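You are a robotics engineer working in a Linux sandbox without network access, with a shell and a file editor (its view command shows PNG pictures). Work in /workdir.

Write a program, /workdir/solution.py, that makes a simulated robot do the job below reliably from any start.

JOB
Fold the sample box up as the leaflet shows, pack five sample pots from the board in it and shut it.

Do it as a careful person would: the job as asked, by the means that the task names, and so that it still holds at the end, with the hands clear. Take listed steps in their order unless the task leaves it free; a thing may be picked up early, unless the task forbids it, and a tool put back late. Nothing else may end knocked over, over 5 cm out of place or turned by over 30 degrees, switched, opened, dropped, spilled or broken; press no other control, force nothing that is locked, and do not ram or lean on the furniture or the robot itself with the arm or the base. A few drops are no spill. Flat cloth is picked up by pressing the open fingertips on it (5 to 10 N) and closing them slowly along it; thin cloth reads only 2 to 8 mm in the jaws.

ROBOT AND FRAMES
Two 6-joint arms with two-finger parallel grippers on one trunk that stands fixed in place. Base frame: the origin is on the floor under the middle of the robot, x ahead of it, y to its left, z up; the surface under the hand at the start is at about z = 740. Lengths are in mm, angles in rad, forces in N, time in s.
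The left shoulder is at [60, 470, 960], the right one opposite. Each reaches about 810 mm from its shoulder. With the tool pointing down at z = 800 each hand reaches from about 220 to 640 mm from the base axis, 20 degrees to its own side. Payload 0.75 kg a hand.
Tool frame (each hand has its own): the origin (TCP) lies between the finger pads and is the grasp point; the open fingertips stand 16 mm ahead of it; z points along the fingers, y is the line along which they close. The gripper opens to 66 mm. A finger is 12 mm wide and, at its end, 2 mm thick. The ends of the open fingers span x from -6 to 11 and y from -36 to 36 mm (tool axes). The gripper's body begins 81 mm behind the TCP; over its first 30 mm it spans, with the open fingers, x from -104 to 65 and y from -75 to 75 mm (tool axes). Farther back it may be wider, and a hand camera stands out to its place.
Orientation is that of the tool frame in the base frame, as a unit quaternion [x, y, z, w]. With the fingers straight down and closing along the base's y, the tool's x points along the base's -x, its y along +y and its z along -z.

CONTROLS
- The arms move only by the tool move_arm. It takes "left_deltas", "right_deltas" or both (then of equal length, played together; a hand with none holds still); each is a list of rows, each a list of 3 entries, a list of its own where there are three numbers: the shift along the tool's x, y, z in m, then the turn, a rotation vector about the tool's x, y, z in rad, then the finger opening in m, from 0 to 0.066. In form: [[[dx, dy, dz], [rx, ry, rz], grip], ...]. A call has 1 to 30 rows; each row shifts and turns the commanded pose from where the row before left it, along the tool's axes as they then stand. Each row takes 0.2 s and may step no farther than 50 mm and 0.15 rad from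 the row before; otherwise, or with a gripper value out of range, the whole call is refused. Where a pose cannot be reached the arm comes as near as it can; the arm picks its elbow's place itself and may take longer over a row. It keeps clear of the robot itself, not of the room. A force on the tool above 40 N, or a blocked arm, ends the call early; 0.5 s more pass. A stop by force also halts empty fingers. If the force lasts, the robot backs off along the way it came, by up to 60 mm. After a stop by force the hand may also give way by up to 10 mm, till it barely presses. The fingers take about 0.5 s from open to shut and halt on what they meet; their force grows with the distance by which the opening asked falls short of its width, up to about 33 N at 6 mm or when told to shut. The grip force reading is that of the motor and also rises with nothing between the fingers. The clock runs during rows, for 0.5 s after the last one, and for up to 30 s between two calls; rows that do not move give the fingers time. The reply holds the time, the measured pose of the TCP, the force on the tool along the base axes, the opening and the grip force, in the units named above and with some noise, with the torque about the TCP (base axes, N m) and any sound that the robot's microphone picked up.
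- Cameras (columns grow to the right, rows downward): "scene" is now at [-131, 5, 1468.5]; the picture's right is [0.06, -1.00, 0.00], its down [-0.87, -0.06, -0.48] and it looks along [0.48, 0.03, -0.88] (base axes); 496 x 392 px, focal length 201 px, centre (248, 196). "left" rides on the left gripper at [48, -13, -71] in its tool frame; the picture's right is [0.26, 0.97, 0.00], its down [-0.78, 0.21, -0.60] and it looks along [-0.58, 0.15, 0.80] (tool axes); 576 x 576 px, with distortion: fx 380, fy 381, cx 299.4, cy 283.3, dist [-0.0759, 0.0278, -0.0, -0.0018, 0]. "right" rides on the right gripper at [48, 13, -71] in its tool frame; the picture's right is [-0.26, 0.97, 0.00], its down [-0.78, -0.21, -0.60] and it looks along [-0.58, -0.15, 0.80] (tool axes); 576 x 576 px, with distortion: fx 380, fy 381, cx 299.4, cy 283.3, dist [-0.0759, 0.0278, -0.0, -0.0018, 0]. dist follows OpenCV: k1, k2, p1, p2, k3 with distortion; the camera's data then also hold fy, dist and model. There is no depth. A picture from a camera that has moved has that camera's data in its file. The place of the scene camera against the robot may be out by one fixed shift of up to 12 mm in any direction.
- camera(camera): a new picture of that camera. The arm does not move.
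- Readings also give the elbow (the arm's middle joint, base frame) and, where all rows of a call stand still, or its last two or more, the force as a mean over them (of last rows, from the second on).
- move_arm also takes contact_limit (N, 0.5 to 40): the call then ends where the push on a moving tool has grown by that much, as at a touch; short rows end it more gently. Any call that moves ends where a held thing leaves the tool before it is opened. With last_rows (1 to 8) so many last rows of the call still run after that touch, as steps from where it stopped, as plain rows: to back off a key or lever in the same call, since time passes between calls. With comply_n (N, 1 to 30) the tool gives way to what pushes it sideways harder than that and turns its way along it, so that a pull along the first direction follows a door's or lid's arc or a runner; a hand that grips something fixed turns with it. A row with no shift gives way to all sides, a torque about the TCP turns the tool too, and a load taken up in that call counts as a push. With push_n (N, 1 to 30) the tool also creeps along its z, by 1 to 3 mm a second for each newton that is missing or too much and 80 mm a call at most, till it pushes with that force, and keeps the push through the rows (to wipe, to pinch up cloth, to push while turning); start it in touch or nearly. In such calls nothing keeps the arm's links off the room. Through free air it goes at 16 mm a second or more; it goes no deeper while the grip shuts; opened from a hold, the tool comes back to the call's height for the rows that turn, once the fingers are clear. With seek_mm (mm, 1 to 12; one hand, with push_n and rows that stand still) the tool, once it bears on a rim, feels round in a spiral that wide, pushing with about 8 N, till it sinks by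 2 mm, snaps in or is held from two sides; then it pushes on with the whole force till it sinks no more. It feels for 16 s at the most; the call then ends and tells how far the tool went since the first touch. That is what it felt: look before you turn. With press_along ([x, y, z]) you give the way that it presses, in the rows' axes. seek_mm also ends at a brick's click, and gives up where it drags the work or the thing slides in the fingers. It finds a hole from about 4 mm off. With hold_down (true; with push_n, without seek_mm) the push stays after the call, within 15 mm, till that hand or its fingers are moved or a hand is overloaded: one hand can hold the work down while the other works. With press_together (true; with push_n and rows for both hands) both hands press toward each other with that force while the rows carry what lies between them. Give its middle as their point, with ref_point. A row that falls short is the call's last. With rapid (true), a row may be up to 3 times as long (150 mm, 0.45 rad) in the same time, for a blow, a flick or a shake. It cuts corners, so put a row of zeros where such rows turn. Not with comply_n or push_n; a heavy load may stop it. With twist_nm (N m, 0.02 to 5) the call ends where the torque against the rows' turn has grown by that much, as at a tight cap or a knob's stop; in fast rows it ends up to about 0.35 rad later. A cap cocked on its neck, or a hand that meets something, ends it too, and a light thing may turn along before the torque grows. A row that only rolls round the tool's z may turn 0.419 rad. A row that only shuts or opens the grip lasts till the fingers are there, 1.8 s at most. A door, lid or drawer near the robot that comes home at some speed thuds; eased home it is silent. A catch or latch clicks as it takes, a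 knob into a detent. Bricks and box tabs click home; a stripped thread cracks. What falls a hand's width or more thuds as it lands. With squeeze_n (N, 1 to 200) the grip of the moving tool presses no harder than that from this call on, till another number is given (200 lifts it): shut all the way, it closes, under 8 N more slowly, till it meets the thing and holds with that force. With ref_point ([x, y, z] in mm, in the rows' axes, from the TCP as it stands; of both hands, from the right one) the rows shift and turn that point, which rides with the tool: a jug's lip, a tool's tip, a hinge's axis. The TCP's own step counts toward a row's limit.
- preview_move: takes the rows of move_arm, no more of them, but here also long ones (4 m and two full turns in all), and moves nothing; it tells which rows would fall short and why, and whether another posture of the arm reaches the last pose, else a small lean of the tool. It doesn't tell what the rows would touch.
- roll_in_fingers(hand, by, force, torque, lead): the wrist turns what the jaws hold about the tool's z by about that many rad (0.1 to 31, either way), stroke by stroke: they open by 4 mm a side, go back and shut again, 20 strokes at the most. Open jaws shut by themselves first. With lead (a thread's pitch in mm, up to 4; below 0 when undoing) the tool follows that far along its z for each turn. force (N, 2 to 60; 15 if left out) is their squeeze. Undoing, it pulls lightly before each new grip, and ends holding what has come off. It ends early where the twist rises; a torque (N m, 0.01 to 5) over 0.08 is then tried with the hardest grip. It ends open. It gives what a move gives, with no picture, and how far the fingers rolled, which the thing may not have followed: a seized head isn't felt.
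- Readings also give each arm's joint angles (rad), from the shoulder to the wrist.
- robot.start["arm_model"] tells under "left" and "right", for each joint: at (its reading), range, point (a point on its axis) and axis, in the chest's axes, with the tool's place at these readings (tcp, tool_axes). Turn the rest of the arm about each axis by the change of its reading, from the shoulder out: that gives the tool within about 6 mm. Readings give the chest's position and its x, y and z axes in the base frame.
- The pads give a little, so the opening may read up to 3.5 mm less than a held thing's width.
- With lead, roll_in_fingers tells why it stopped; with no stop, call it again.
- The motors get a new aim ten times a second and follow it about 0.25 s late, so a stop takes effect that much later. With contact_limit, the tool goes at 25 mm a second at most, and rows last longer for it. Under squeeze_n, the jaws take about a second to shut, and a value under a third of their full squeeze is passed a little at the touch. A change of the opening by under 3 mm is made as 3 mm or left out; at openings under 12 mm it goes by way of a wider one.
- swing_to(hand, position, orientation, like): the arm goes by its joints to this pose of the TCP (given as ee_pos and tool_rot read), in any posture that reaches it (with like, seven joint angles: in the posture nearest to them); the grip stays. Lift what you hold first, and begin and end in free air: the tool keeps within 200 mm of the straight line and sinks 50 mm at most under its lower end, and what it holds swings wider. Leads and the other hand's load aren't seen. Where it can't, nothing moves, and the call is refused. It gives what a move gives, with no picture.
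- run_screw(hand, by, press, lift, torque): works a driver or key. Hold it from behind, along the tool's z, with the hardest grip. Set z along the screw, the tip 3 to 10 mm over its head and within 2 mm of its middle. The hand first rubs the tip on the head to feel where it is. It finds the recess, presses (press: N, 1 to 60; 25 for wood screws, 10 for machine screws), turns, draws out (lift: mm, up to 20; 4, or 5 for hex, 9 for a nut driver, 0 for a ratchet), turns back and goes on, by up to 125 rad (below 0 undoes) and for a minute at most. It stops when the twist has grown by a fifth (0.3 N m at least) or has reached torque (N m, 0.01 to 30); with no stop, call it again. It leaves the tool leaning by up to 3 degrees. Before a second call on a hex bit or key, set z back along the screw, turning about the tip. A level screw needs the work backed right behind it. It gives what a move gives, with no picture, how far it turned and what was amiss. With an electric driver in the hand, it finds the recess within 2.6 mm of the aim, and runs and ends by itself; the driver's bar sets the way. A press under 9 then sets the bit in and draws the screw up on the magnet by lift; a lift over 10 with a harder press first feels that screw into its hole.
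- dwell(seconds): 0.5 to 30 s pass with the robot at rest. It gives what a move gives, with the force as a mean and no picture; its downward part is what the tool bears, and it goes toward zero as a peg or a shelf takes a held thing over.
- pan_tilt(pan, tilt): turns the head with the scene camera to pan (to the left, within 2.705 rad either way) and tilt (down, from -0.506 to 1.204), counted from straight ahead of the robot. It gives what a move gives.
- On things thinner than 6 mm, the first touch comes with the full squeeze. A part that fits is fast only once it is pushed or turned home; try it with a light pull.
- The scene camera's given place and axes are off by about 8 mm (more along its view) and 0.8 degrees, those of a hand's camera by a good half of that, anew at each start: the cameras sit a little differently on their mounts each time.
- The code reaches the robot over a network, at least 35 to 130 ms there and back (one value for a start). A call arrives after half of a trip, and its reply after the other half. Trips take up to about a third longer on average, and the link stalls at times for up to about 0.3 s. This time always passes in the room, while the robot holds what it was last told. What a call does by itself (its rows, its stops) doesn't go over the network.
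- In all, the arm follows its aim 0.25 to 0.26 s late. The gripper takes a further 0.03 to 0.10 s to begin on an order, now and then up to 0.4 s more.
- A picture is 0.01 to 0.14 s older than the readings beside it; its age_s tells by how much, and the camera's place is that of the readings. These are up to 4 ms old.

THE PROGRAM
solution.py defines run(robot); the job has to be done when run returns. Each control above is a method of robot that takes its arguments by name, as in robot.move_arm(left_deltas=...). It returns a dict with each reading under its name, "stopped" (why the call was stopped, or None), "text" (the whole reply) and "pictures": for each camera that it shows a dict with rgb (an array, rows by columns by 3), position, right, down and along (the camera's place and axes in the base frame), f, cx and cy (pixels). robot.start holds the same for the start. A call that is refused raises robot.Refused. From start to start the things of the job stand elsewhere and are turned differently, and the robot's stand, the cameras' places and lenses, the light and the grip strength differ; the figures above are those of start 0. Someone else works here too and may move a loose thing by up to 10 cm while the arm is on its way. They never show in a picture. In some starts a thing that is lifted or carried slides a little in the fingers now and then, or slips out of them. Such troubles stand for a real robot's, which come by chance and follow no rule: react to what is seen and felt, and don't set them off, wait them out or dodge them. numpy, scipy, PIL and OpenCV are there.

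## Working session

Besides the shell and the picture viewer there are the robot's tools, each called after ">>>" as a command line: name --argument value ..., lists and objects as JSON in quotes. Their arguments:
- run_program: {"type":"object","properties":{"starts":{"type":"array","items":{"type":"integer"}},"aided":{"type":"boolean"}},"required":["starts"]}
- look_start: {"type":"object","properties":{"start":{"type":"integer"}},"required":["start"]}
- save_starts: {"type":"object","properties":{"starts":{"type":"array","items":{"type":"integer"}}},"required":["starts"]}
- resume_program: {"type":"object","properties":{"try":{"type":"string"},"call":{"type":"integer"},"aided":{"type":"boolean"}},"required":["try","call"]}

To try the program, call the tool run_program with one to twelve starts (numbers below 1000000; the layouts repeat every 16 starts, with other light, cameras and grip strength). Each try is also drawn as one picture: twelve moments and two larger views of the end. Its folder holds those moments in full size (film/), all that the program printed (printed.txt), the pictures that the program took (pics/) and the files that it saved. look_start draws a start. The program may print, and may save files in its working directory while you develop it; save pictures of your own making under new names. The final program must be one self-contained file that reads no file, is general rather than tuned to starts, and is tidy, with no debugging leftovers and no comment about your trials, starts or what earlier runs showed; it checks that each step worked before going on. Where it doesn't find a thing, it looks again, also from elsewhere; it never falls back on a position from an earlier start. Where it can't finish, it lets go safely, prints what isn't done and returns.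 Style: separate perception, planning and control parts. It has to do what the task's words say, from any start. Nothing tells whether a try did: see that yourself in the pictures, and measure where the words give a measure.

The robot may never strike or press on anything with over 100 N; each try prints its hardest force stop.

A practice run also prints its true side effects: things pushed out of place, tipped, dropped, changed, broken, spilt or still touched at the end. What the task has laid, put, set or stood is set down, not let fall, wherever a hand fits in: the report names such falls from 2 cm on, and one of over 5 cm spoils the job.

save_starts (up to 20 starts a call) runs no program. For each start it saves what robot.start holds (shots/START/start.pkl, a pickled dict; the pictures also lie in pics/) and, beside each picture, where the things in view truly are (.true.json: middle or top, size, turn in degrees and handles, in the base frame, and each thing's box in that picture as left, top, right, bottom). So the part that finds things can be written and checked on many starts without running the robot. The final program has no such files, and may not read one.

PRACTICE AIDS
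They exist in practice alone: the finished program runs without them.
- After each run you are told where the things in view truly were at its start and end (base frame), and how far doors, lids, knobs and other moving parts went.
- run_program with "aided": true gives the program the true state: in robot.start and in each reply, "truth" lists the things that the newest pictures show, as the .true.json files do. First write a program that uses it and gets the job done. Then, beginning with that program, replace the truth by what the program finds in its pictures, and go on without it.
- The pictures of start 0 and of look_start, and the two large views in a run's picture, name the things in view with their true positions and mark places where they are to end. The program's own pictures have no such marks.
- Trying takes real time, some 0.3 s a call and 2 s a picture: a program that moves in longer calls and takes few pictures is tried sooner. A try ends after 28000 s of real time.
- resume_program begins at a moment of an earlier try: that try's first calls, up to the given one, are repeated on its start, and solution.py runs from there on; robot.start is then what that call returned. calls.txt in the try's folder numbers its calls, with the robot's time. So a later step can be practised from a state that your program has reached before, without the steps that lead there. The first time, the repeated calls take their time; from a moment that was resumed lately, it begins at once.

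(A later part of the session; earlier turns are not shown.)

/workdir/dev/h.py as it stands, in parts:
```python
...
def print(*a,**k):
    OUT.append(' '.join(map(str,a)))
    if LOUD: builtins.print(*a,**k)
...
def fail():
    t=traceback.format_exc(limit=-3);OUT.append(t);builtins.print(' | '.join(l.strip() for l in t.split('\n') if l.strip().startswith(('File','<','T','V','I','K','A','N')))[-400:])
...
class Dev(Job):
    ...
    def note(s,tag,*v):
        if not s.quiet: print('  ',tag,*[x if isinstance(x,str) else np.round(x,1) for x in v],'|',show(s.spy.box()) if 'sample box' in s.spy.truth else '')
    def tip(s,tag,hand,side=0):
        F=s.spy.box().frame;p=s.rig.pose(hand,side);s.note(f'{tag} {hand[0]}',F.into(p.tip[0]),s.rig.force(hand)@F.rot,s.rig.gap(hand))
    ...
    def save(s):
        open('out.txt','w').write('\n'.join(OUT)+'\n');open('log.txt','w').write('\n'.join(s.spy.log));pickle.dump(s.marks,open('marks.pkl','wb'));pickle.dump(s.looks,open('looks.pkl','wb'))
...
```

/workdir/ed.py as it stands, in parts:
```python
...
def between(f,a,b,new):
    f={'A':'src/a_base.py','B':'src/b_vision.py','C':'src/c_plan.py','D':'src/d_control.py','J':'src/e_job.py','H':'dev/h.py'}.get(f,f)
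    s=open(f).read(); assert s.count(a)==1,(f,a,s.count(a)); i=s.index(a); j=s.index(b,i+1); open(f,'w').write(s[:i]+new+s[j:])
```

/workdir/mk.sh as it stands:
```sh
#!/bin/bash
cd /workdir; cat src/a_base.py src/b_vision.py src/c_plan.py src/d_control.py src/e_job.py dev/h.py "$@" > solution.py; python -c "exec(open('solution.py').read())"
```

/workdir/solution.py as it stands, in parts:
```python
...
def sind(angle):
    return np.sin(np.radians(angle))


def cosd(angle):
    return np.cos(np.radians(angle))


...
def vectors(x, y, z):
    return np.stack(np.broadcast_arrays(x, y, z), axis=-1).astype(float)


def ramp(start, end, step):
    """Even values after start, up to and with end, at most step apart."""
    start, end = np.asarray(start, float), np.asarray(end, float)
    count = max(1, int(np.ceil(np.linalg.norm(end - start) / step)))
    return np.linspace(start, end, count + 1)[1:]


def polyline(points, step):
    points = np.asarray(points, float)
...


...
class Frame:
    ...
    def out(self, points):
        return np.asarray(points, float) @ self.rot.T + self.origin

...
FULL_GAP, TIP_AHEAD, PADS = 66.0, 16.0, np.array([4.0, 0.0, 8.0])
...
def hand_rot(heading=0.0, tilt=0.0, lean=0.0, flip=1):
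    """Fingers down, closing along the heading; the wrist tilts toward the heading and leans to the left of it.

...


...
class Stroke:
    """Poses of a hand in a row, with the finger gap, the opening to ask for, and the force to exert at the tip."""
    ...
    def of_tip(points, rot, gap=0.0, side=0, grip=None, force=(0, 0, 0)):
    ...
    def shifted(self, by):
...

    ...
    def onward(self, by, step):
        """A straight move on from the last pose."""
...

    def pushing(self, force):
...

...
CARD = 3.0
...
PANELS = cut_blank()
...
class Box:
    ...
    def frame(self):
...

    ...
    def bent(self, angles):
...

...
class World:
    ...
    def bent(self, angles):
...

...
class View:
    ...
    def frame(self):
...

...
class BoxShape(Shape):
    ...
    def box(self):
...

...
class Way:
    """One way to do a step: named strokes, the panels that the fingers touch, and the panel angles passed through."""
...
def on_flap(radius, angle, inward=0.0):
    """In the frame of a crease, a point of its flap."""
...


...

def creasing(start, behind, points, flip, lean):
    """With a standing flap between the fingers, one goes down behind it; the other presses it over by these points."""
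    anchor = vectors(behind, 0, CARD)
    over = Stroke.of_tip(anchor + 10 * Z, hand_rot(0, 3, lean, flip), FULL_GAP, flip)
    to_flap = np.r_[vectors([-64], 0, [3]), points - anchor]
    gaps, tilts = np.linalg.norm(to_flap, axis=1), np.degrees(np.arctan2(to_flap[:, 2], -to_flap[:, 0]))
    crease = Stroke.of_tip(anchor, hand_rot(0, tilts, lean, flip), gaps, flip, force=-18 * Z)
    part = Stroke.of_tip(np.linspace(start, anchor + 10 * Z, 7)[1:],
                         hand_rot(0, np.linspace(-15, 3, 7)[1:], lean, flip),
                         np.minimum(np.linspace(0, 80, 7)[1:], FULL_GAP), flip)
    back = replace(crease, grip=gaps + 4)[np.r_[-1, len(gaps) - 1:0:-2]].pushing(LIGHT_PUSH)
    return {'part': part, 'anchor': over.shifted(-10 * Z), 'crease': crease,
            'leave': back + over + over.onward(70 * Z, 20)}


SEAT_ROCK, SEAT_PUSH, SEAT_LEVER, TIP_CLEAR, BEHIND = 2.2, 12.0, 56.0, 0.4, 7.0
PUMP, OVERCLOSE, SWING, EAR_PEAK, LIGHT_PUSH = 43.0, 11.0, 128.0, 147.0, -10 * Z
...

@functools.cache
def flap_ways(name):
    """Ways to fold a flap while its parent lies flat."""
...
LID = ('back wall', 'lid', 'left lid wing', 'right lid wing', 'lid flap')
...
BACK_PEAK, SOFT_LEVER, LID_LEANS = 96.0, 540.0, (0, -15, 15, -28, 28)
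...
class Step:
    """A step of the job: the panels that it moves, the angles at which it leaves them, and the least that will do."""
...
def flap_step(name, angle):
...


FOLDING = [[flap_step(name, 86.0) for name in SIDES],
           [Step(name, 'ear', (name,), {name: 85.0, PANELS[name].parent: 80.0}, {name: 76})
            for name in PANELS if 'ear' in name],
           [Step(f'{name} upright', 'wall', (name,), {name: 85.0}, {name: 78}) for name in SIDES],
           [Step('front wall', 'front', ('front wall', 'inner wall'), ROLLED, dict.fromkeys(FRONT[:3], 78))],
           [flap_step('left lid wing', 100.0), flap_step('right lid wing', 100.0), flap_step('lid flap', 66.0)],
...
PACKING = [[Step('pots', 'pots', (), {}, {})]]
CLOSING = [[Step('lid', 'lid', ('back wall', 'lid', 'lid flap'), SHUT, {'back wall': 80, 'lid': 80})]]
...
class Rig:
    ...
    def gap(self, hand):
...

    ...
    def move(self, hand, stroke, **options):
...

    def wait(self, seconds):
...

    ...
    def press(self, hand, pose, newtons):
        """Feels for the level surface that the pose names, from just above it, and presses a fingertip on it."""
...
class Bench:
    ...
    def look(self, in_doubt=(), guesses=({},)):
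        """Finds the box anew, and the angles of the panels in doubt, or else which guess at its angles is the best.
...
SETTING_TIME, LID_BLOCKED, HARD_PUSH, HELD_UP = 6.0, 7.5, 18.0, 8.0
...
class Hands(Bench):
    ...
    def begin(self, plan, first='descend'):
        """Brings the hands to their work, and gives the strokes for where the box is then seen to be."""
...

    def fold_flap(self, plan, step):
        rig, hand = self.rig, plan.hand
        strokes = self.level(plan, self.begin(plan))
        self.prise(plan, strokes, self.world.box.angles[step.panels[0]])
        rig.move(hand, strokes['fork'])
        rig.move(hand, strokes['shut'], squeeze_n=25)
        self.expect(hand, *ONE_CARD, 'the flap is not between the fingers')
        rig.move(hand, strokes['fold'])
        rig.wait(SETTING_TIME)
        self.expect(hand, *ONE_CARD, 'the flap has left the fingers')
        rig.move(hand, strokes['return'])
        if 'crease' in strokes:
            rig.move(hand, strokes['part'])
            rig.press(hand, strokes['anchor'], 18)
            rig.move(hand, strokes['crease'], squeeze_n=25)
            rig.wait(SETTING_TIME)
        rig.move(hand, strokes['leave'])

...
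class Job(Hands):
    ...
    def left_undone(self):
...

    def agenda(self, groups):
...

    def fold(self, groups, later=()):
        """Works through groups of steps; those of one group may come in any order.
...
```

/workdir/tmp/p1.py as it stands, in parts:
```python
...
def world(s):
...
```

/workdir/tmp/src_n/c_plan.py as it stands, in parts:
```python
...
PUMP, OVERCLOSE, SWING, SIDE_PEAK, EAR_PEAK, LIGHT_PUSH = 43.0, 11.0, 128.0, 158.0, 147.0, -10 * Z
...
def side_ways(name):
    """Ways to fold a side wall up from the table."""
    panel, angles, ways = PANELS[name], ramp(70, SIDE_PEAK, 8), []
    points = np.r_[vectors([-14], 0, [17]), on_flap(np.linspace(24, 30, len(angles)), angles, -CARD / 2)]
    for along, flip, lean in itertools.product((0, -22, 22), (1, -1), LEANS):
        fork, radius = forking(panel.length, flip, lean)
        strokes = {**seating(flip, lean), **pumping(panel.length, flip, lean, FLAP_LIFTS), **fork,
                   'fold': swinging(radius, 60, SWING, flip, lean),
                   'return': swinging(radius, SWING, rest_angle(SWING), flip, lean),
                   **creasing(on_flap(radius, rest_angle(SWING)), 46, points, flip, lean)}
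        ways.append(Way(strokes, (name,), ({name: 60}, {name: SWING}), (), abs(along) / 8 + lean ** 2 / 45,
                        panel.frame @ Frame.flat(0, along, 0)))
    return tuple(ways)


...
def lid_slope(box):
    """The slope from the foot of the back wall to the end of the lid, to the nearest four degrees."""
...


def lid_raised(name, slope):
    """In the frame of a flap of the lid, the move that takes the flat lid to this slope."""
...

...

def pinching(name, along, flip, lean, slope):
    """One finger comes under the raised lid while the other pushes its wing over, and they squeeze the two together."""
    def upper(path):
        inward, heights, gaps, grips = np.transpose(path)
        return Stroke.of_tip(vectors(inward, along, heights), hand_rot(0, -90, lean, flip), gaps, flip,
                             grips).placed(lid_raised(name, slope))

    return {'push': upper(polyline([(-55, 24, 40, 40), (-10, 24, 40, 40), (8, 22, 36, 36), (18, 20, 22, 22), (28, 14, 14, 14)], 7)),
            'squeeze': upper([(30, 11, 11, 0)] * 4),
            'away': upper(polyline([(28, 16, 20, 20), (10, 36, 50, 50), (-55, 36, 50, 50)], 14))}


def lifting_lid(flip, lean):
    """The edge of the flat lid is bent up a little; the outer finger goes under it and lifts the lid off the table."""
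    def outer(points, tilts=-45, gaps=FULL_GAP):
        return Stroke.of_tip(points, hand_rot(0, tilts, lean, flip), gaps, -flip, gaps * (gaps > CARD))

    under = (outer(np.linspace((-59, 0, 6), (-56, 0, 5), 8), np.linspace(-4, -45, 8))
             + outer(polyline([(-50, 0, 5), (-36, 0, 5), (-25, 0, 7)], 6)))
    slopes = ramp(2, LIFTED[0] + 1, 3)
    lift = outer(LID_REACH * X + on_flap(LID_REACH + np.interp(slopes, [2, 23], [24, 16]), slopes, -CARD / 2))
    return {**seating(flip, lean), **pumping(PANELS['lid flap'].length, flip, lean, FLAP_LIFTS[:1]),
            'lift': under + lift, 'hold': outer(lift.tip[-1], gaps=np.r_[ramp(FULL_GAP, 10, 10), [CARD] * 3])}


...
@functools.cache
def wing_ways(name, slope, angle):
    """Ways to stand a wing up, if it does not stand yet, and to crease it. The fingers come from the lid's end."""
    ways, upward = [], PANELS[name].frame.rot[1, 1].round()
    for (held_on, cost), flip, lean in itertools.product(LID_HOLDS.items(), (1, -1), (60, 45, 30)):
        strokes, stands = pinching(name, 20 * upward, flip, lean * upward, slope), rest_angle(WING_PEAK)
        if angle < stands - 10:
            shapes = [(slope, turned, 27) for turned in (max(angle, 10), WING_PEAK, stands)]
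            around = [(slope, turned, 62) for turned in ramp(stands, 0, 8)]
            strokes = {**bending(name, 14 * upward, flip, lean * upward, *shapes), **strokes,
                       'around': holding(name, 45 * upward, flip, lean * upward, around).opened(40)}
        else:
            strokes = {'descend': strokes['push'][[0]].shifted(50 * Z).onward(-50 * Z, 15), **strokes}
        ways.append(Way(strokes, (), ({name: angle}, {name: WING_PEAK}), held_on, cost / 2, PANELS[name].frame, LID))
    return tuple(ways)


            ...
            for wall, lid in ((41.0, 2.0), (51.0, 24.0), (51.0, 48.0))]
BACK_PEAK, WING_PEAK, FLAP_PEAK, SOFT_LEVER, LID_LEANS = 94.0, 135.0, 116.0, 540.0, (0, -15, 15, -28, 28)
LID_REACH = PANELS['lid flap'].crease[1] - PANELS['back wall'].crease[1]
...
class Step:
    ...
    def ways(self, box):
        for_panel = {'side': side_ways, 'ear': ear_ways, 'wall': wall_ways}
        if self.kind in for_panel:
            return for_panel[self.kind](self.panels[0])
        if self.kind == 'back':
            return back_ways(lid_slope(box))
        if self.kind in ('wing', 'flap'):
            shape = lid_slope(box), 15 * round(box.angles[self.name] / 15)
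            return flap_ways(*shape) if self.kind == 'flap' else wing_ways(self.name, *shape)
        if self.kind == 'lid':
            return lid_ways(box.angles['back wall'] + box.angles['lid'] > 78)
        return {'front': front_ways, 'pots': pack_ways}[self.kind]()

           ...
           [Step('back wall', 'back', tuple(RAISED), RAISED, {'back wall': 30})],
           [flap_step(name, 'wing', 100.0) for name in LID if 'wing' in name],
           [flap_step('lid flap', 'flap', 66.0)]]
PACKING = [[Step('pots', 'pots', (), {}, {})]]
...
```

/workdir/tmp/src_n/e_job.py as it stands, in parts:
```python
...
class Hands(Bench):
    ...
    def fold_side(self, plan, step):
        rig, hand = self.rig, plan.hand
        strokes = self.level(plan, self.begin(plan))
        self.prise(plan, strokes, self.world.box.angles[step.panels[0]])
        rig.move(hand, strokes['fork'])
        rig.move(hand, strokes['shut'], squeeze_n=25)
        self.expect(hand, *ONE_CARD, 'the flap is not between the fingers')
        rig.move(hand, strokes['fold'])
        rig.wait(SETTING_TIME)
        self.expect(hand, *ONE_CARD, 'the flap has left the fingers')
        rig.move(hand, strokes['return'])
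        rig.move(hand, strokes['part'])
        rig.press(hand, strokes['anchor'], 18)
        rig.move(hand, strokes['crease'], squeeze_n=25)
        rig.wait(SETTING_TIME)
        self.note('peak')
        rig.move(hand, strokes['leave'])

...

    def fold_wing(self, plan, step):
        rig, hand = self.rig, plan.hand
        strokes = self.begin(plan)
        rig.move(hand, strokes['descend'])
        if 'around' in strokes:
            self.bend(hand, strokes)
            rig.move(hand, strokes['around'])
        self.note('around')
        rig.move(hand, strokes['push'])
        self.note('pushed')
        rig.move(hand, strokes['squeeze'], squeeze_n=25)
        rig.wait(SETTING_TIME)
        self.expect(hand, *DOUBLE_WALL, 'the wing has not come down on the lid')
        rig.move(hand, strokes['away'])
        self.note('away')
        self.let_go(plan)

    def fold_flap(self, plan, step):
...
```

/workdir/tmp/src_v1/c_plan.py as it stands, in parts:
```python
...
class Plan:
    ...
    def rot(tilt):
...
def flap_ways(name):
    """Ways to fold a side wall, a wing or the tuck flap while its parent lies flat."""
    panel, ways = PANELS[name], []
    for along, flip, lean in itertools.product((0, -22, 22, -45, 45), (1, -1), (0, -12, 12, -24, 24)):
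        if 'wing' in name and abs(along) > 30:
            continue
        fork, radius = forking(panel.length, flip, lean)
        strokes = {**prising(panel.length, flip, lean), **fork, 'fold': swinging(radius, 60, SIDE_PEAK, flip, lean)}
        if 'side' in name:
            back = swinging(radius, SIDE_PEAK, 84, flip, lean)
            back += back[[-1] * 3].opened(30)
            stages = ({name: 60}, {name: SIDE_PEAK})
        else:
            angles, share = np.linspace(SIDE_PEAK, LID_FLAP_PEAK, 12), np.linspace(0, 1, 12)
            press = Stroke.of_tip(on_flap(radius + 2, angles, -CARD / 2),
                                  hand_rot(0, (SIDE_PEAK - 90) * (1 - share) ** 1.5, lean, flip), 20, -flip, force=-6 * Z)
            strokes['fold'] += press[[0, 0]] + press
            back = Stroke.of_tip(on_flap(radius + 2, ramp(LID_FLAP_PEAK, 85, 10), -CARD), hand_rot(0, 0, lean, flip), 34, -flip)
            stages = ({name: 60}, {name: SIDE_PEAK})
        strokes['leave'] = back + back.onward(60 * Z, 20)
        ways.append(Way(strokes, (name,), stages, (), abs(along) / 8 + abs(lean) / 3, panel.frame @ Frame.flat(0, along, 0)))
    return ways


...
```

```bash
cd /workdir && cat > tmp/e.py <<'EOF'
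import sys; sys.path.insert(0,'tmp'); from ed import *
between('C','def pinching(name','def lifting_lid', '''def sloping(name, stroke, slopes):
    """A stroke on the flat lid, with each pose carried along to a slope of the lid."""
    slopes = np.atleast_1d(slopes)
    stroke = stroke[[0] * len(slopes)] if len(stroke) == 1 else stroke
    return stroke.shifted(np.array([lid_raised(name, slope).out(tip) - tip for slope, tip in zip(slopes, stroke.tip)]))


def hooking(name, along, flip, lean):
    """One finger takes the lid down; the other goes under the wing before it lies on the table, and stands it up."""
    anchor = vectors(WING_HOOK, along, CARD)

    def rocking(tilts, gaps, grips=None):
        return Stroke.of_tip(anchor, hand_rot(0, tilts, lean, flip), gaps, flip, grips)

    def on_edge(angles, tilts):
        to_edge = on_flap(PANELS[name].length, angles, -CARD / 2) - anchor
        return rocking(tilts, to_edge[:, 2] * sind(tilts) - to_edge[:, 0] * cosd(tilts))

    angles, tilts, slopes = polyline([(0, -37, 13), (25, -15, 6), (45, 4, 1)], 7).T
    under = rocking(np.linspace(-5, -37, 6), np.linspace(FULL_GAP, 50, 6))
    rise = on_edge(*polyline([(45, 4), (90, 25), (WING_RISE, 36)], 7).T)
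    back = rocking(np.linspace(36, 3, 6), np.linspace(rise.gap[-1] + 4, 50, 6))
    return {'descend': sloping(name, under[0], ramp(LID_CLEAR + 6, 14, 5)),
            'hook': sloping(name, under, [14] * 6) + sloping(name, on_edge(angles, tilts), slopes),
            'anchor': rise[0], 'crease': rise.pushing(-18 * Z),
            'leave': back.pushing(LIGHT_PUSH) + sloping(name, back[-1], ramp(0, LID_CLEAR, 5))}


def wing_creasing(name, along, flip, lean):
    """One finger takes the lid down behind the standing wing, and the other presses the wing over."""
    strokes = creasing(vectors(0, 0, 0), 44, WING_PEAK, flip, lean)
    anchor, crease = strokes['anchor'].shifted(along * Y), strokes['crease'].shifted(along * Y)
    return {'descend': sloping(name, anchor, ramp(LID_CLEAR + 6, 3, 5)), 'anchor': anchor, 'crease': crease,
            'leave': strokes['ease'].shifted(along * Y) + sloping(name, anchor, ramp(-4, LID_CLEAR, 5))}


''')
between('C','def wing_ways(name','@functools.cache\ndef flap_ways','''def wing_ways(name, stands):
    """Ways to stand a wing up, or to crease one that stands. The box rocks back while the lid is held down."""
    ways, upward, flat = [], PANELS[name].frame.rot[1, 1].round(), dict.fromkeys(LID[:2], 0.0)
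    for flip, lean in itertools.product((1, -1), (0, -12, 12, 24)):
        strokes = (wing_creasing if stands else hooking)(name, 0, flip, lean * upward)
        ways.append(Way(strokes, (name,), ({**flat, name: 60}, {**flat, name: SWING}), (), lean ** 2 / 45,
                        PANELS[name].frame))
    return tuple(ways)


''')
between('C','def creasing(start','SEAT_ROCK, SEAT_PUSH','''def creasing(start, behind, peak, flip, lean):
    """With a standing flap between the fingers, one goes down behind it, and the other presses it over."""
    anchor, angles = vectors(behind, 0, CARD), ramp(70, peak, 8)
    over = Stroke.of_tip(anchor + 10 * Z, hand_rot(0, 3, lean, flip), FULL_GAP, flip)
    points = np.r_[vectors([-14], 0, [17]), on_flap(np.linspace(24, 30, len(angles)), angles, -CARD / 2)]
    to_flap = np.r_[vectors([-64], 0, [3]), points - anchor]
    gaps, tilts = np.linalg.norm(to_flap, axis=1), np.degrees(np.arctan2(to_flap[:, 2], -to_flap[:, 0]))
    crease = Stroke.of_tip(anchor, hand_rot(0, tilts, lean, flip), gaps, flip, force=-18 * Z)
    part = Stroke.of_tip(np.linspace(start, anchor + 10 * Z, 7)[1:],
                         hand_rot(0, np.linspace(-15, 3, 7)[1:], lean, flip),
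                         np.minimum(np.linspace(0, 80, 7)[1:], FULL_GAP), flip)
    back = replace(crease, grip=gaps + 4)[np.r_[-1, len(gaps) - 1:0:-2]].pushing(LIGHT_PUSH)
    return {'part': part, 'anchor': over.shifted(-10 * Z), 'crease': crease, 'ease': back,
            'leave': over + over.onward(70 * Z, 20)}


''')
sub('C','''    panel, angles, ways = PANELS[name], ramp(70, SIDE_PEAK, 8), []
    points = np.r_[vectors([-14], 0, [17]), on_flap(np.linspace(24, 30, len(angles)), angles, -CARD / 2)]
''','''    panel, ways = PANELS[name], []
''')
sub('C','46, points, flip, lean)}','46, SIDE_PEAK, flip, lean)}')
sub('C','BACK_PEAK, WING_PEAK, FLAP_PEAK, SOFT_LEVER, LID_LEANS = 94.0, 135.0, 116.0,','WING_HOOK, WING_RISE, LID_CLEAR = 14.0, 124.0, 56.0\nBACK_PEAK, WING_PEAK, FLAP_PEAK, SOFT_LEVER, LID_LEANS = 94.0, 172.0, 116.0,')
sub('C','''        if self.kind in ('wing', 'flap'):
            shape = lid_slope(box), 15 * round(box.angles[self.name] / 15)
            return flap_ways(*shape) if self.kind == 'flap' else wing_ways(self.name, *shape)
''','''        if self.kind == 'wing':
            return wing_ways(self.panels[-1], box.angles[self.panels[-1]] > 62)
        if self.kind == 'flap':
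            return flap_ways(lid_slope(box), 15 * round(box.angles[self.name] / 15))
''')
sub('C',"""           [flap_step(name, 'wing', 100.0) for name in LID if 'wing' in name],
""","""           [Step(f'{name} {done}', 'wing', (*LID[:2], name), {name: angle}, {name: angle - 12})
            for name in LID[2:4] for done, angle in (('up', 72.0), ('creased', 98.0))],
""")
between('J','    def fold_wing(self','    def fold_flap','''    def fold_wing(self, plan, step):
        rig, hand = self.rig, plan.hand
        strokes = self.begin(plan)
        rig.move(hand, strokes['descend'])
        self.note('down')
        if 'hook' in strokes:
            rig.move(hand, strokes['hook'], squeeze_n=10)
            self.note('hooked')
        rig.press(hand, strokes['anchor'], 18)
        self.note('anchored')
        rig.move(hand, strokes['crease'], squeeze_n=25)
        rig.wait(SETTING_TIME)
        self.note('peak', rig.gap(hand))
        rig.move(hand, strokes['leave'])
        self.note('left')

''')
sub('J','''        self.note('peak')
        rig.move(hand, strokes['leave'])''','''        self.note('peak')
        rig.move(hand, strokes['ease'] + strokes['leave'])''')
EOF
python -c "exec(open('tmp/e.py').read())"
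cat > dev/l7.py <<'EOF'
MOST_TROUBLES=2
class Dev7(Dev):
    def check(s,step):
        s.world=s.world.bent(step.result)
        s.look({},({},{}))
        t=s.spy.box()
        s.note('true',*[t.angles[n] for n in LID])
        s.world=s.world.bent({n:t.angles[n] for n in LID})
    def next_step(s,agenda):
        if agenda[0][0].kind=='wing': agenda=[[agenda[0][0]],agenda[0][1:],*agenda[1:]] if len(agenda[0])>1 else agenda
        return Dev.next_step(s,agenda)
def run(robot):
    j=Dev7(robot);t=time.time()
    try: j.fold(FOLDING,PACKING+CLOSING)
    except Exception: fail()
    finally:
        builtins.print(len(j.done),'done',j.troubles,'troubles',j.left_undone()[:1],f'{time.time()-t:.0f}s');j.save()
EOF
./mk.sh dev/l7.py && python - <<'EOF'
exec(open('/workdir/solution.py').read())
for st in (False,True):
    w=wing_ways('left lid wing',st)[0]
    for k,s in w.strokes.items():
        print(k)
        for i in range(len(s)):
            other=s.tip[i]-s.gap[i]*s.rot[i,:,1]*np.sign((s.tip[i]-s.tcp[i])@s.rot[i,:,1])
            builtins.print('  ',k,s.tip[i],other,s.gap[i].round(1),s.grip[i].round(1),np.degrees(np.arctan2(-s.rot[i,0,2],-s.rot[i,2,2])).round())
EOF
```

```text
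   descend [ 14.  -62.2 114.1] [-51.7 -62.2 108.4] 66.0 66.0 -5.0
   descend [ 14.  -53.  107.8] [-51.7 -53.  102. ] 66.0 66.0 -5.0
   descend [ 14.  -44.4 100.7] [-51.7 -44.4  95. ] 66.0 66.0 -5.0
   descend [ 14.  -36.4  93. ] [-51.7 -36.4  87.2] 66.0 66.0 -5.0
   descend [ 14.  -29.1  84.6] [-51.7 -29.1  78.8] 66.0 66.0 -5.0
   descend [ 14.  -22.5  75.6] [-51.7 -22.5  69.8] 66.0 66.0 -5.0
   descend [ 14.  -16.7  66.1] [-51.7 -16.7  60.3] 66.0 66.0 -5.0
   descend [ 14.  -11.7  56.1] [-51.7 -11.7  50.4] 66.0 66.0 -5.0
   descend [14.  -7.6 45.8] [-51.7  -7.6  40. ] 66.0 66.0 -5.0
   descend [14.  -4.3 35.1] [-51.7  -4.3  29.4] 66.0 66.0 -5.0
   hook [14.  -4.3 35.1] [-51.7  -4.3  29.4] 66.0 66.0 -5.0
   hook [14.  -4.3 35.1] [-47.6  -4.3  22.7] 62.8 62.8 -11.0
   hook [14.  -4.3 35.1] [-42.7  -4.3  16.9] 59.6 59.6 -18.0
   hook [14.  -4.3 35.1] [-37.4  -4.3  12. ] 56.4 56.4 -24.0
   hook [14.  -4.3 35.1] [-31.8  -4.3   8.1] 53.2 53.2 -31.0
   hook [14.  -4.3 35.1] [-25.9  -4.3   5. ] 50.0 50.0 -37.0
   hook [14.  -3.7 32.9] [-21.6  -3.7   6. ] 44.6 44.6 -37.0
   hook [14.  -3.  29.7] [-23.8  -3.    5.5] 44.9 44.9 -33.0
   hook [14.  -2.4 26.5] [-25.7  -2.4   5.2] 45.1 45.1 -28.0
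   hook [14.  -1.8 23.3] [-27.4  -1.8   5.1] 45.2 45.2 -24.0
   hook [14.  -1.3 20.1] [-28.7  -1.3   5.1] 45.3 45.3 -19.0
   hook [14.  -0.9 16.9] [-29.7  -0.9   5.2] 45.2 45.2 -15.0
   hook [14.  -0.6 14.6] [-30.4  -0.6   5.8] 45.2 45.2 -11.0
   hook [14.  -0.4 12.3] [-30.8  -0.4   6.5] 45.2 45.2 -7.0
   hook [14.  -0.3 10. ] [-31.   -0.3   7.1] 45.1 45.1 -4.0
   hook [14.  -0.1  7.6] [-31.   -0.1   7.8] 45.0 45.0 0.0
   hook [14.  -0.   5.3] [-30.6  -0.    8.4] 44.7 44.7 4.0
   anchor [14.  0.  3.] [-30.6   0.    6.1] 44.7 44.7 4.0
   crease [14.  0.  3.] [-30.6   0.    6.1] 44.7 44.7 4.0
   crease [14.  0.  3.] [-29.   0.   8.] 43.3 43.3 7.0
   crease [14.  0.  3.] [-27.1   0.    9.7] 41.7 41.7 9.0
   crease [14.  0.  3.] [-25.1   0.   11.2] 40.0 40.0 12.0
   crease [14.  0.  3.] [-23.    0.   12.6] 38.2 38.2 15.0
   crease [14.  0.  3.] [-20.7   0.   13.7] 36.3 36.3 17.0
   crease [14.  0.  3.] [-18.3   0.   14.6] 34.4 34.4 20.0
   crease [14.  0.  3.] [-15.9   0.   15.3] 32.3 32.3 22.0
   crease [14.  0.  3.] [-13.3   0.   15.7] 30.1 30.1 25.0
   crease [14.  0.  3.] [-10.6   0.   15.4] 27.5 27.5 27.0
   crease [14.  0.  3.] [-7.8  0.  14.9] 24.8 24.8 29.0
   crease [14.  0.  3.] [-5.   0.  14.2] 22.0 22.0 30.0
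   crease [14.  0.  3.] [-2.2  0.  13.2] 19.2 19.2 32.0
   crease [14.  0.  3.] [ 0.5  0.  12.1] 16.3 16.3 34.0
   crease [14.  0.  3.] [ 3.2  0.  10.8] 13.3 13.3 36.0
   leave [14.  0.  3.] [-0.   0.  13.2] 17.3 17.3 36.0
   leave [14.  0.  3.] [-6.8  0.  14.7] 23.9 23.9 29.0
   leave [14.  0.  3.] [-14.    0.   14.8] 30.4 30.4 23.0
   leave [14.  0.  3.] [-21.5   0.   13.3] 36.9 36.9 16.0
   leave [14.  0.  3.] [-28.9   0.   10.2] 43.5 43.5 10.0
   leave [14.  0.  3.] [-35.9   0.    5.6] 50.0 50.0 3.0
   leave [14.  -0.6 13.8] [-35.9  -0.6  16.4] 50.0 50.0 3.0
   leave [14.  -2.  24.5] [-35.9  -2.   27.2] 50.0 50.0 3.0
   leave [14.  -4.3 35.1] [-35.9  -4.3  37.7] 50.0 50.0 3.0
   leave [14.  -7.5 45.5] [-35.9  -7.5  48.1] 50.0 50.0 3.0
   leave [ 14.  -11.5  55.6] [-35.9 -11.5  58.2] 50.0 50.0 3.0
   leave [ 14.  -16.3  65.3] [-35.9 -16.3  67.9] 50.0 50.0 3.0
   leave [ 14.  -21.8  74.5] [-35.9 -21.8  77.2] 50.0 50.0 3.0
   leave [ 14.  -28.2  83.4] [-35.9 -28.2  86. ] 50.0 50.0 3.0
   leave [ 14.  -35.2  91.6] [-35.9 -35.2  94.2] 50.0 50.0 3.0
   leave [ 14.  -42.8  99.3] [-35.9 -42.8 101.9] 50.0 50.0 3.0
   leave [ 14.  -51.1 106.3] [-35.9 -51.1 108.9] 50.0 50.0 3.0
   leave [ 14.  -59.9 112.6] [-35.9 -59.9 115.2] 50.0 50.0 3.0
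   descend [ 44. -62. 114.] [-21.9 -62.  117.4] 66.0 66.0 3.0
   descend [ 44.  -52.6 107.5] [-21.9 -52.6 110.9] 66.0 66.0 3.0
   descend [ 44.  -43.8 100.2] [-21.9 -43.8 103.6] 66.0 66.0 3.0
   descend [ 44.  -35.7  92.2] [-21.9 -35.7  95.6] 66.0 66.0 3.0
   descend [ 44.  -28.3  83.5] [-21.9 -28.3  87. ] 66.0 66.0 3.0
   descend [ 44.  -21.6  74.2] [-21.9 -21.6  77.7] 66.0 66.0 3.0
   descend [ 44.  -15.8  64.4] [-21.9 -15.8  67.9] 66.0 66.0 3.0
   descend [ 44.  -10.9  54.1] [-21.9 -10.9  57.6] 66.0 66.0 3.0
   descend [44.  -6.8 43.5] [-21.9  -6.8  46.9] 66.0 66.0 3.0
   descend [44.  -3.7 32.5] [-21.9  -3.7  36. ] 66.0 66.0 3.0
   descend [44.  -1.5 21.3] [-21.9  -1.5  24.8] 66.0 66.0 3.0
   descend [44.  -0.3 10. ] [-21.9  -0.3  13.4] 66.0 66.0 3.0
   anchor [44.  0.  3.] [-21.9   0.    6.5] 66.0 66.0 3.0
   crease [44.  0.  3.] [-20.   0.   6.] 64.1 64.1 3.0
   crease [44.  0.  3.] [-14.   0.  17.] 59.7 59.7 14.0
   crease [44.  0.  3.] [-6.5  0.  24.6] 55.0 55.0 23.0
   crease [44.  0.  3.] [-3.3  0.  25.8] 52.5 52.5 26.0
   crease [44.  0.  3.] [ 0.   0.  26.5] 49.9 49.9 28.0
   crease [44.  0.  3.] [ 3.6  0.  26.8] 46.9 46.9 30.0
   crease [44.  0.  3.] [ 7.1  0.  26.5] 43.7 43.7 33.0
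   crease [44.  0.  3.] [10.7  0.  25.8] 40.3 40.3 34.0
   crease [44.  0.  3.] [14.2  0.  24.5] 36.7 36.7 36.0
   crease [44.  0.  3.] [17.6  0.  22.7] 33.0 33.0 37.0
   crease [44.  0.  3.] [20.7  0.  20.4] 29.1 29.1 37.0
   crease [44.  0.  3.] [23.5  0.  17.7] 25.2 25.2 36.0
   crease [44.  0.  3.] [26.   0.  14.5] 21.4 21.4 33.0
   crease [44.  0.  3.] [28.  0. 11.] 17.9 17.9 27.0
   crease [44.  0.  3.] [29.5  0.   7.2] 15.1 15.1 16.0
   leave [44.  0.  3.] [29.5  0.   7.2] 15.1 19.1 16.0
   leave [44.  0.  3.] [29.5  0.   7.2] 15.1 19.1 16.0
   leave [44.  0.  3.] [26.   0.  14.5] 21.4 25.4 33.0
   leave [44.  0.  3.] [20.7  0.  20.4] 29.1 33.1 37.0
   leave [44.  0.  3.] [14.2  0.  24.5] 36.7 40.7 36.0
   leave [44.  0.  3.] [ 7.1  0.  26.5] 43.7 47.7 33.0
   leave [44.  0.  3.] [ 0.   0.  26.5] 49.9 53.9 28.0
   leave [44.  0.  3.] [-6.5  0.  24.6] 55.0 59.0 23.0
   leave [44.  -0.   5.3] [-21.9  -0.    8.8] 66.0 66.0 3.0
   leave [44.  -0.9 16.9] [-21.9  -0.9  20.3] 66.0 66.0 3.0
   leave [44.  -2.7 28.4] [-21.9  -2.7  31.8] 66.0 66.0 3.0
   leave [44.  -5.6 39.6] [-21.9  -5.6  43.1] 66.0 66.0 3.0
   leave [44.  -9.4 50.6] [-21.9  -9.4  54. ] 66.0 66.0 3.0
   leave [ 44.  -14.1  61.2] [-21.9 -14.1  64.6] 66.0 66.0 3.0
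   leave [ 44.  -19.8  71.3] [-21.9 -19.8  74.7] 66.0 66.0 3.0
   leave [ 44.  -26.3  80.9] [-21.9 -26.3  84.3] 66.0 66.0 3.0
   leave [ 44.  -33.6  89.9] [-21.9 -33.6  93.3] 66.0 66.0 3.0
   leave [ 44.  -41.7  98.2] [-21.9 -41.7 101.7] 66.0 66.0 3.0
   leave [ 44.  -50.5 105.8] [-21.9 -50.5 109.3] 66.0 66.0 3.0
   leave [ 44.  -59.9 112.6] [-21.9 -59.9 116.1] 66.0 66.0 3.0
```

>>> resume_program --try "123_start100" --call 345 --aided true

```text
start 100: the program ran to its end; ended at 1141 s after 89 calls; force stops 0; side effects: none; picture: runs/128_start100/film.png
truly, at the start (base frame, mm): sample box middle [350.0, 170.0, 741.0], turned -4.0 degrees; sample pot middle [398.0, -191.0, 761.0], turned 113.0 degrees; sample box inside top [350.0, 171.0, 743.0], turned -4.0 degrees; sample pot middle [347.0, -258.0, 761.0], turned 147.0 degrees; sample pot middle [295.0, -326.0, 761.0], turned -179.0 degrees; sample pot middle [257.0, -244.0, 761.0], turned 164.0 degrees; sample pot middle [309.0, -176.0, 761.0], turned 130.0 degrees; sample box inner wall middle [339.0, 16.0, 741.0], turned to -0.0 degrees (shut 90.0, open 0.0); sample box wall top middle [341.0, 43.0, 741.0], turned to -0.0 degrees (shut 90.0, open 0.0); sample box front wall middle [343.0, 71.0, 741.0], turned to -0.0 degrees (shut 90.0, open 0.0); sample box left front ear middle [217.0, 80.0, 741.0], turned to -0.0 degrees (shut 90.0, open 0.0); sample box right front ear middle [468.0, 60.0, 741.0], turned to -0.0 degrees (shut 90.0, open 0.0); sample box left side middle [225.0, 179.0, 741.0], turned to 0.0 degrees (shut 90.0, open 0.0); board middle [315.0, -234.0, 744.0], turned 143.0 degrees; sample box right side middle [476.0, 160.0, 741.0], turned to 0.0 degrees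 (shut 90.0, open 0.0); sample box back wall middle [358.0, 268.0, 741.0], turned to -0.0 degrees (shut 90.0, open 0.0)
truly, at the end (base frame, mm): sample box middle [393.0, 97.0, 786.0], turned -10.0 degrees; sample pot middle [396.0, -194.0, 761.0], turned 114.0 degrees; sample box inside top [393.0, 100.0, 787.0], turned -10.0 degrees; sample pot middle [346.0, -262.0, 761.0], turned 147.0 degrees; sample pot middle [295.0, -330.0, 761.0], turned -179.0 degrees; sample pot middle [256.0, -248.0, 761.0], turned 164.0 degrees; sample pot middle [307.0, -180.0, 761.0], turned 130.0 degrees; board middle [314.0, -239.0, 744.0], turned 144.0 degrees; sample box left lid wing middle [310.0, 295.0, 742.0], turned to 0.1 degrees (shut 90.0, open 0.0); sample box lid flap middle [438.0, 360.0, 743.0], turned to 4.2 degrees (shut 90.0, open 0.0)
truly, parts that move: sample box inner wall turns from 90 (shut) to 0 (open) degrees: -0 at the start, -0 to 97.3 on the way, 97.3 at the end; sample box wall top turns from 90 (shut) to 0 (open) degrees: -0 at the start, -0 to 81.8 on the way, 81.8 at the end; sample box front wall turns from 90 (shut) to 0 (open) degrees: -0 at the start, -0 to 89.5 on the way, 89.5 at the end; sample box left front ear turns from 90 (shut) to 0 (open) degrees: -0 at the start, -0 to 89.6 on the way, 89.6 at the end; sample box right front ear turns from 90 (shut) to 0 (open) degrees: -0 at the start, -0 to 89.6 on the way, 89.6 at the end; sample box left side turns from 90 (shut) to 0 (open) degrees: 0 at the start, 0 to 88.9 on the way, 88.9 at the end; sample box right side turns from 90 (shut) to 0 (open) degrees: 0 at the start, 0 to 89.3 on the way, 89.3 at the end; sample box back wall turns from 90 (shut) to 0 (open) degrees: -0 at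 the start, -0 to 41.9 on the way, 37.3 at the end
Traceback (most recent call last): | File "solution.py", line 2796, in fold | File "solution.py", line 3031, in next_step | File "solution.py", line 2882, in next_step | <run_path>.Trouble: the left lid wing up cannot be reached
10 done 3 troubles ['left lid wing up'] 203s
```

```bash
cd /workdir && grep -v "   fit" runs/128_start100/out.txt | head -70
```

```text
/workdir/runs/127_start100/marks.pkl
resume before left lid wing 906.7 906.9
  plan left lid wing up left 10 3.2
== before left lid wing up call 345 t 907 392,80,-10 RS:89 RFE:90 RBE:86 FW:90 WT:82 IW:97 BW:42 LF:4 LS:89 LFE:90 LBE:85
   down | 393,87,-10 BW:37
   hooked | 394,97,-10 
   anchored | 394,97,-10 
   peak 13.4 | 393,97,-10 
   left | 393,97,-10 
   TROUBLE the box is not to be seen as it should be | 393,97,-10 
   found 80.0 2.2 0.0 | 393,97,-10 
   station | 393,97,-10 
   station | 393,97,-10 
   TROUBLE the left lid wing up cannot be reached | 393,97,-10 
   found | 393,97,-10 
   station | 393,97,-10 
   station | 393,97,-10 
   TROUBLE the left lid wing up cannot be reached | 393,97,-10 
Traceback (most recent call last):
  File "solution.py", line 2796, in fold
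    plan, step = self.next_step(self.agenda([*groups, *later]))
                 ~~~~~~~~~~~~~~^^^^^^^^^^^^^^^^^^^^^^^^^^^^^^^^
  File "solution.py", line 3031, in next_step
    return Dev.next_step(s,agenda)
           ~~~~~~~~~~~~~^^^^^^^^^^
  File "solution.py", line 2882, in next_step
    raise Trouble(f'the {agenda[0][0].name} cannot be reached')
<run_path>.Trouble: the left lid wing up cannot be reached
```

```bash
cd /workdir && cat runs/128_start100/out.txt | head -24; cat runs/128_start100/log.txt | head -30; ls runs/128_start100/pics runs/128_start100/film | head -60
```

```text
/workdir/runs/127_start100/marks.pkl
resume before left lid wing 906.7 906.9
  plan left lid wing up left 10 3.2
== before left lid wing up call 345 t 907 392,80,-10 RS:89 RFE:90 RBE:86 FW:90 WT:82 IW:97 BW:42 LF:4 LS:89 LFE:90 LBE:85
   fit 350 l 0 0.71 [3.  2.9 0.4] FW:-6 IW:-10
   down | 393,87,-10 BW:37
   hooked | 394,97,-10 
   anchored | 394,97,-10 
   peak 13.4 | 393,97,-10 
   left | 393,97,-10 
   fit 360 l 54 0.42 [  4.9 -13.    0.2] WT:+12 IW:-6 LLW:+73
   fit 360 l 54 0.43 [  5.1 -13.    0.2] WT:+11 IW:-7 LLW:+74
   fit 363 s 130.0 0.54 [20.5 21.3  0.7] WT:+9 IW:-7 LLW:+72
   fit 363 s 130.0 0.54 [20.5 21.3  0.7] WT:+9 IW:-7 LLW:+72
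   fit 366 l 54 0.22 [ 20.1 -18.   13. ] WT:+9 LLW:+72
   fit 366 l 54 0.22 [ 20.1 -18.   13. ] WT:+9 LLW:+72
   fit 369 l 54 0.33 [ 14.5 -14.    2.1] WT:+6 IW:-9 LLW:+72
   fit 369 l 54 0.34 [ 14.  -14.4   2.3] WT:+7 IW:-9 LLW:+71
   fit 372 s 260.0 0.60 [  34.6  184.3 -179.6] IW:-8 BW:+10 LLW:+72
   fit 372 s 260.0 0.60 [  34.6  184.3 -179.6] IW:-8 BW:+10 LLW:+72
   fit 375 l 54 0.28 [  37.8  181.5 -176.6] IW:-10 LLW:+72
   fit 375 l 54 0.28 [  38.   181.5 -176.8] IW:-10 LLW:+72
   TROUBLE the box is not to be seen as it should be | 393,97,-10 
   fit 380 l 54 0.23 [ 73.6 184.2 156.9] WT:+8 IW:-8 LLW:+72
346 move_arm l [337.7 228.4 905.5] F[-2.  2.  0.] g66.0 29
347 move_arm l [300.6 249.2 866.5] F[-2.  3.  0.] g66.0 19
348 swing_to  0
349 dwell  0
350 camera  0
351 move_arm l [307.6 307.6 787.8] F[ 0. -1.  3.] g66.0 10
352 move_arm l [320.8 307.1 762.7] F[-3.  2.  1.] g46.1 30
353 move_arm l [321.6 306.  761.7] F[-3.  2. 11.] g45.1 4
354 move_arm l [321.7 306.3 761.6] F[ 1. -0. 24.] g45.2 2
355 move_arm l [346.5 295.  766.7] F[-1.  1. 23.] g13.8 15
356 dwell  0
357 move_arm l [307.1 247.2 870.4] F[ 0.  1. -2.] g50.2 18
358 move_arm l [ 382.4  203.2 1040.7] F[-6.  5. -2.] g66.0 11
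359 dwell  0
360 camera  0
361 move_arm l [ 212.4  586.8 1041.2] F[2. 2. 1.] g66.0 30
362 dwell  0
363 camera  0
364 move_arm l [ 377.1   97.1 1027.8] F[-2.  3. -1.] g66.0 22
365 dwell  0
366 camera  0
367 move_arm l [ 439.3  291.7 1013.1] F[ 3. -1.  1.] g66.0 18
368 dwell  0
369 camera  0
370 move_arm l [ 213.6  588.6 1039.6] F[ 2.  2. -1.] g66.0 23
371 dwell  0
372 camera  0
373 move_arm l [ 332.3  157.7 1026.9] F[-4.  5. -2.] g66.0 20
374 dwell  0
375 camera  0
runs/128_start100/film:
00_907s.png
01_959s.png
02_960s.png
03_982s.png
04_1005s.png
05_1032s.png
06_1076s.png
07_1092s.png
08_1112s.png
09_1130s.png
10_1141s.png
11_1141s.png

runs/128_start100/pics:
397_left.json
397_left.png
402_left.json
402_left.png
412_left.json
412_left.png
416_scene.json
416_scene.png
419_left.json
419_left.png
422_left.json
422_left.png
425_scene.json
425_scene.png
428_left.json
428_left.png
433_left.json
433_left.png
436_scene.json
436_scene.png
439_left.json
439_left.png
442_left.json
442_left.png
446_scene.json
446_scene.png
449_left.json
449_left.png
453_left.json
453_left.png
456_left.json
456_left.png
459_scene.json
459_scene.png
461_scene.json
461_scene.png
466_left.json
466_left.png
469_scene.json
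469_scene.png
472_left.json
472_left.png
475_left.json
475_left.png
479_scene.json
```

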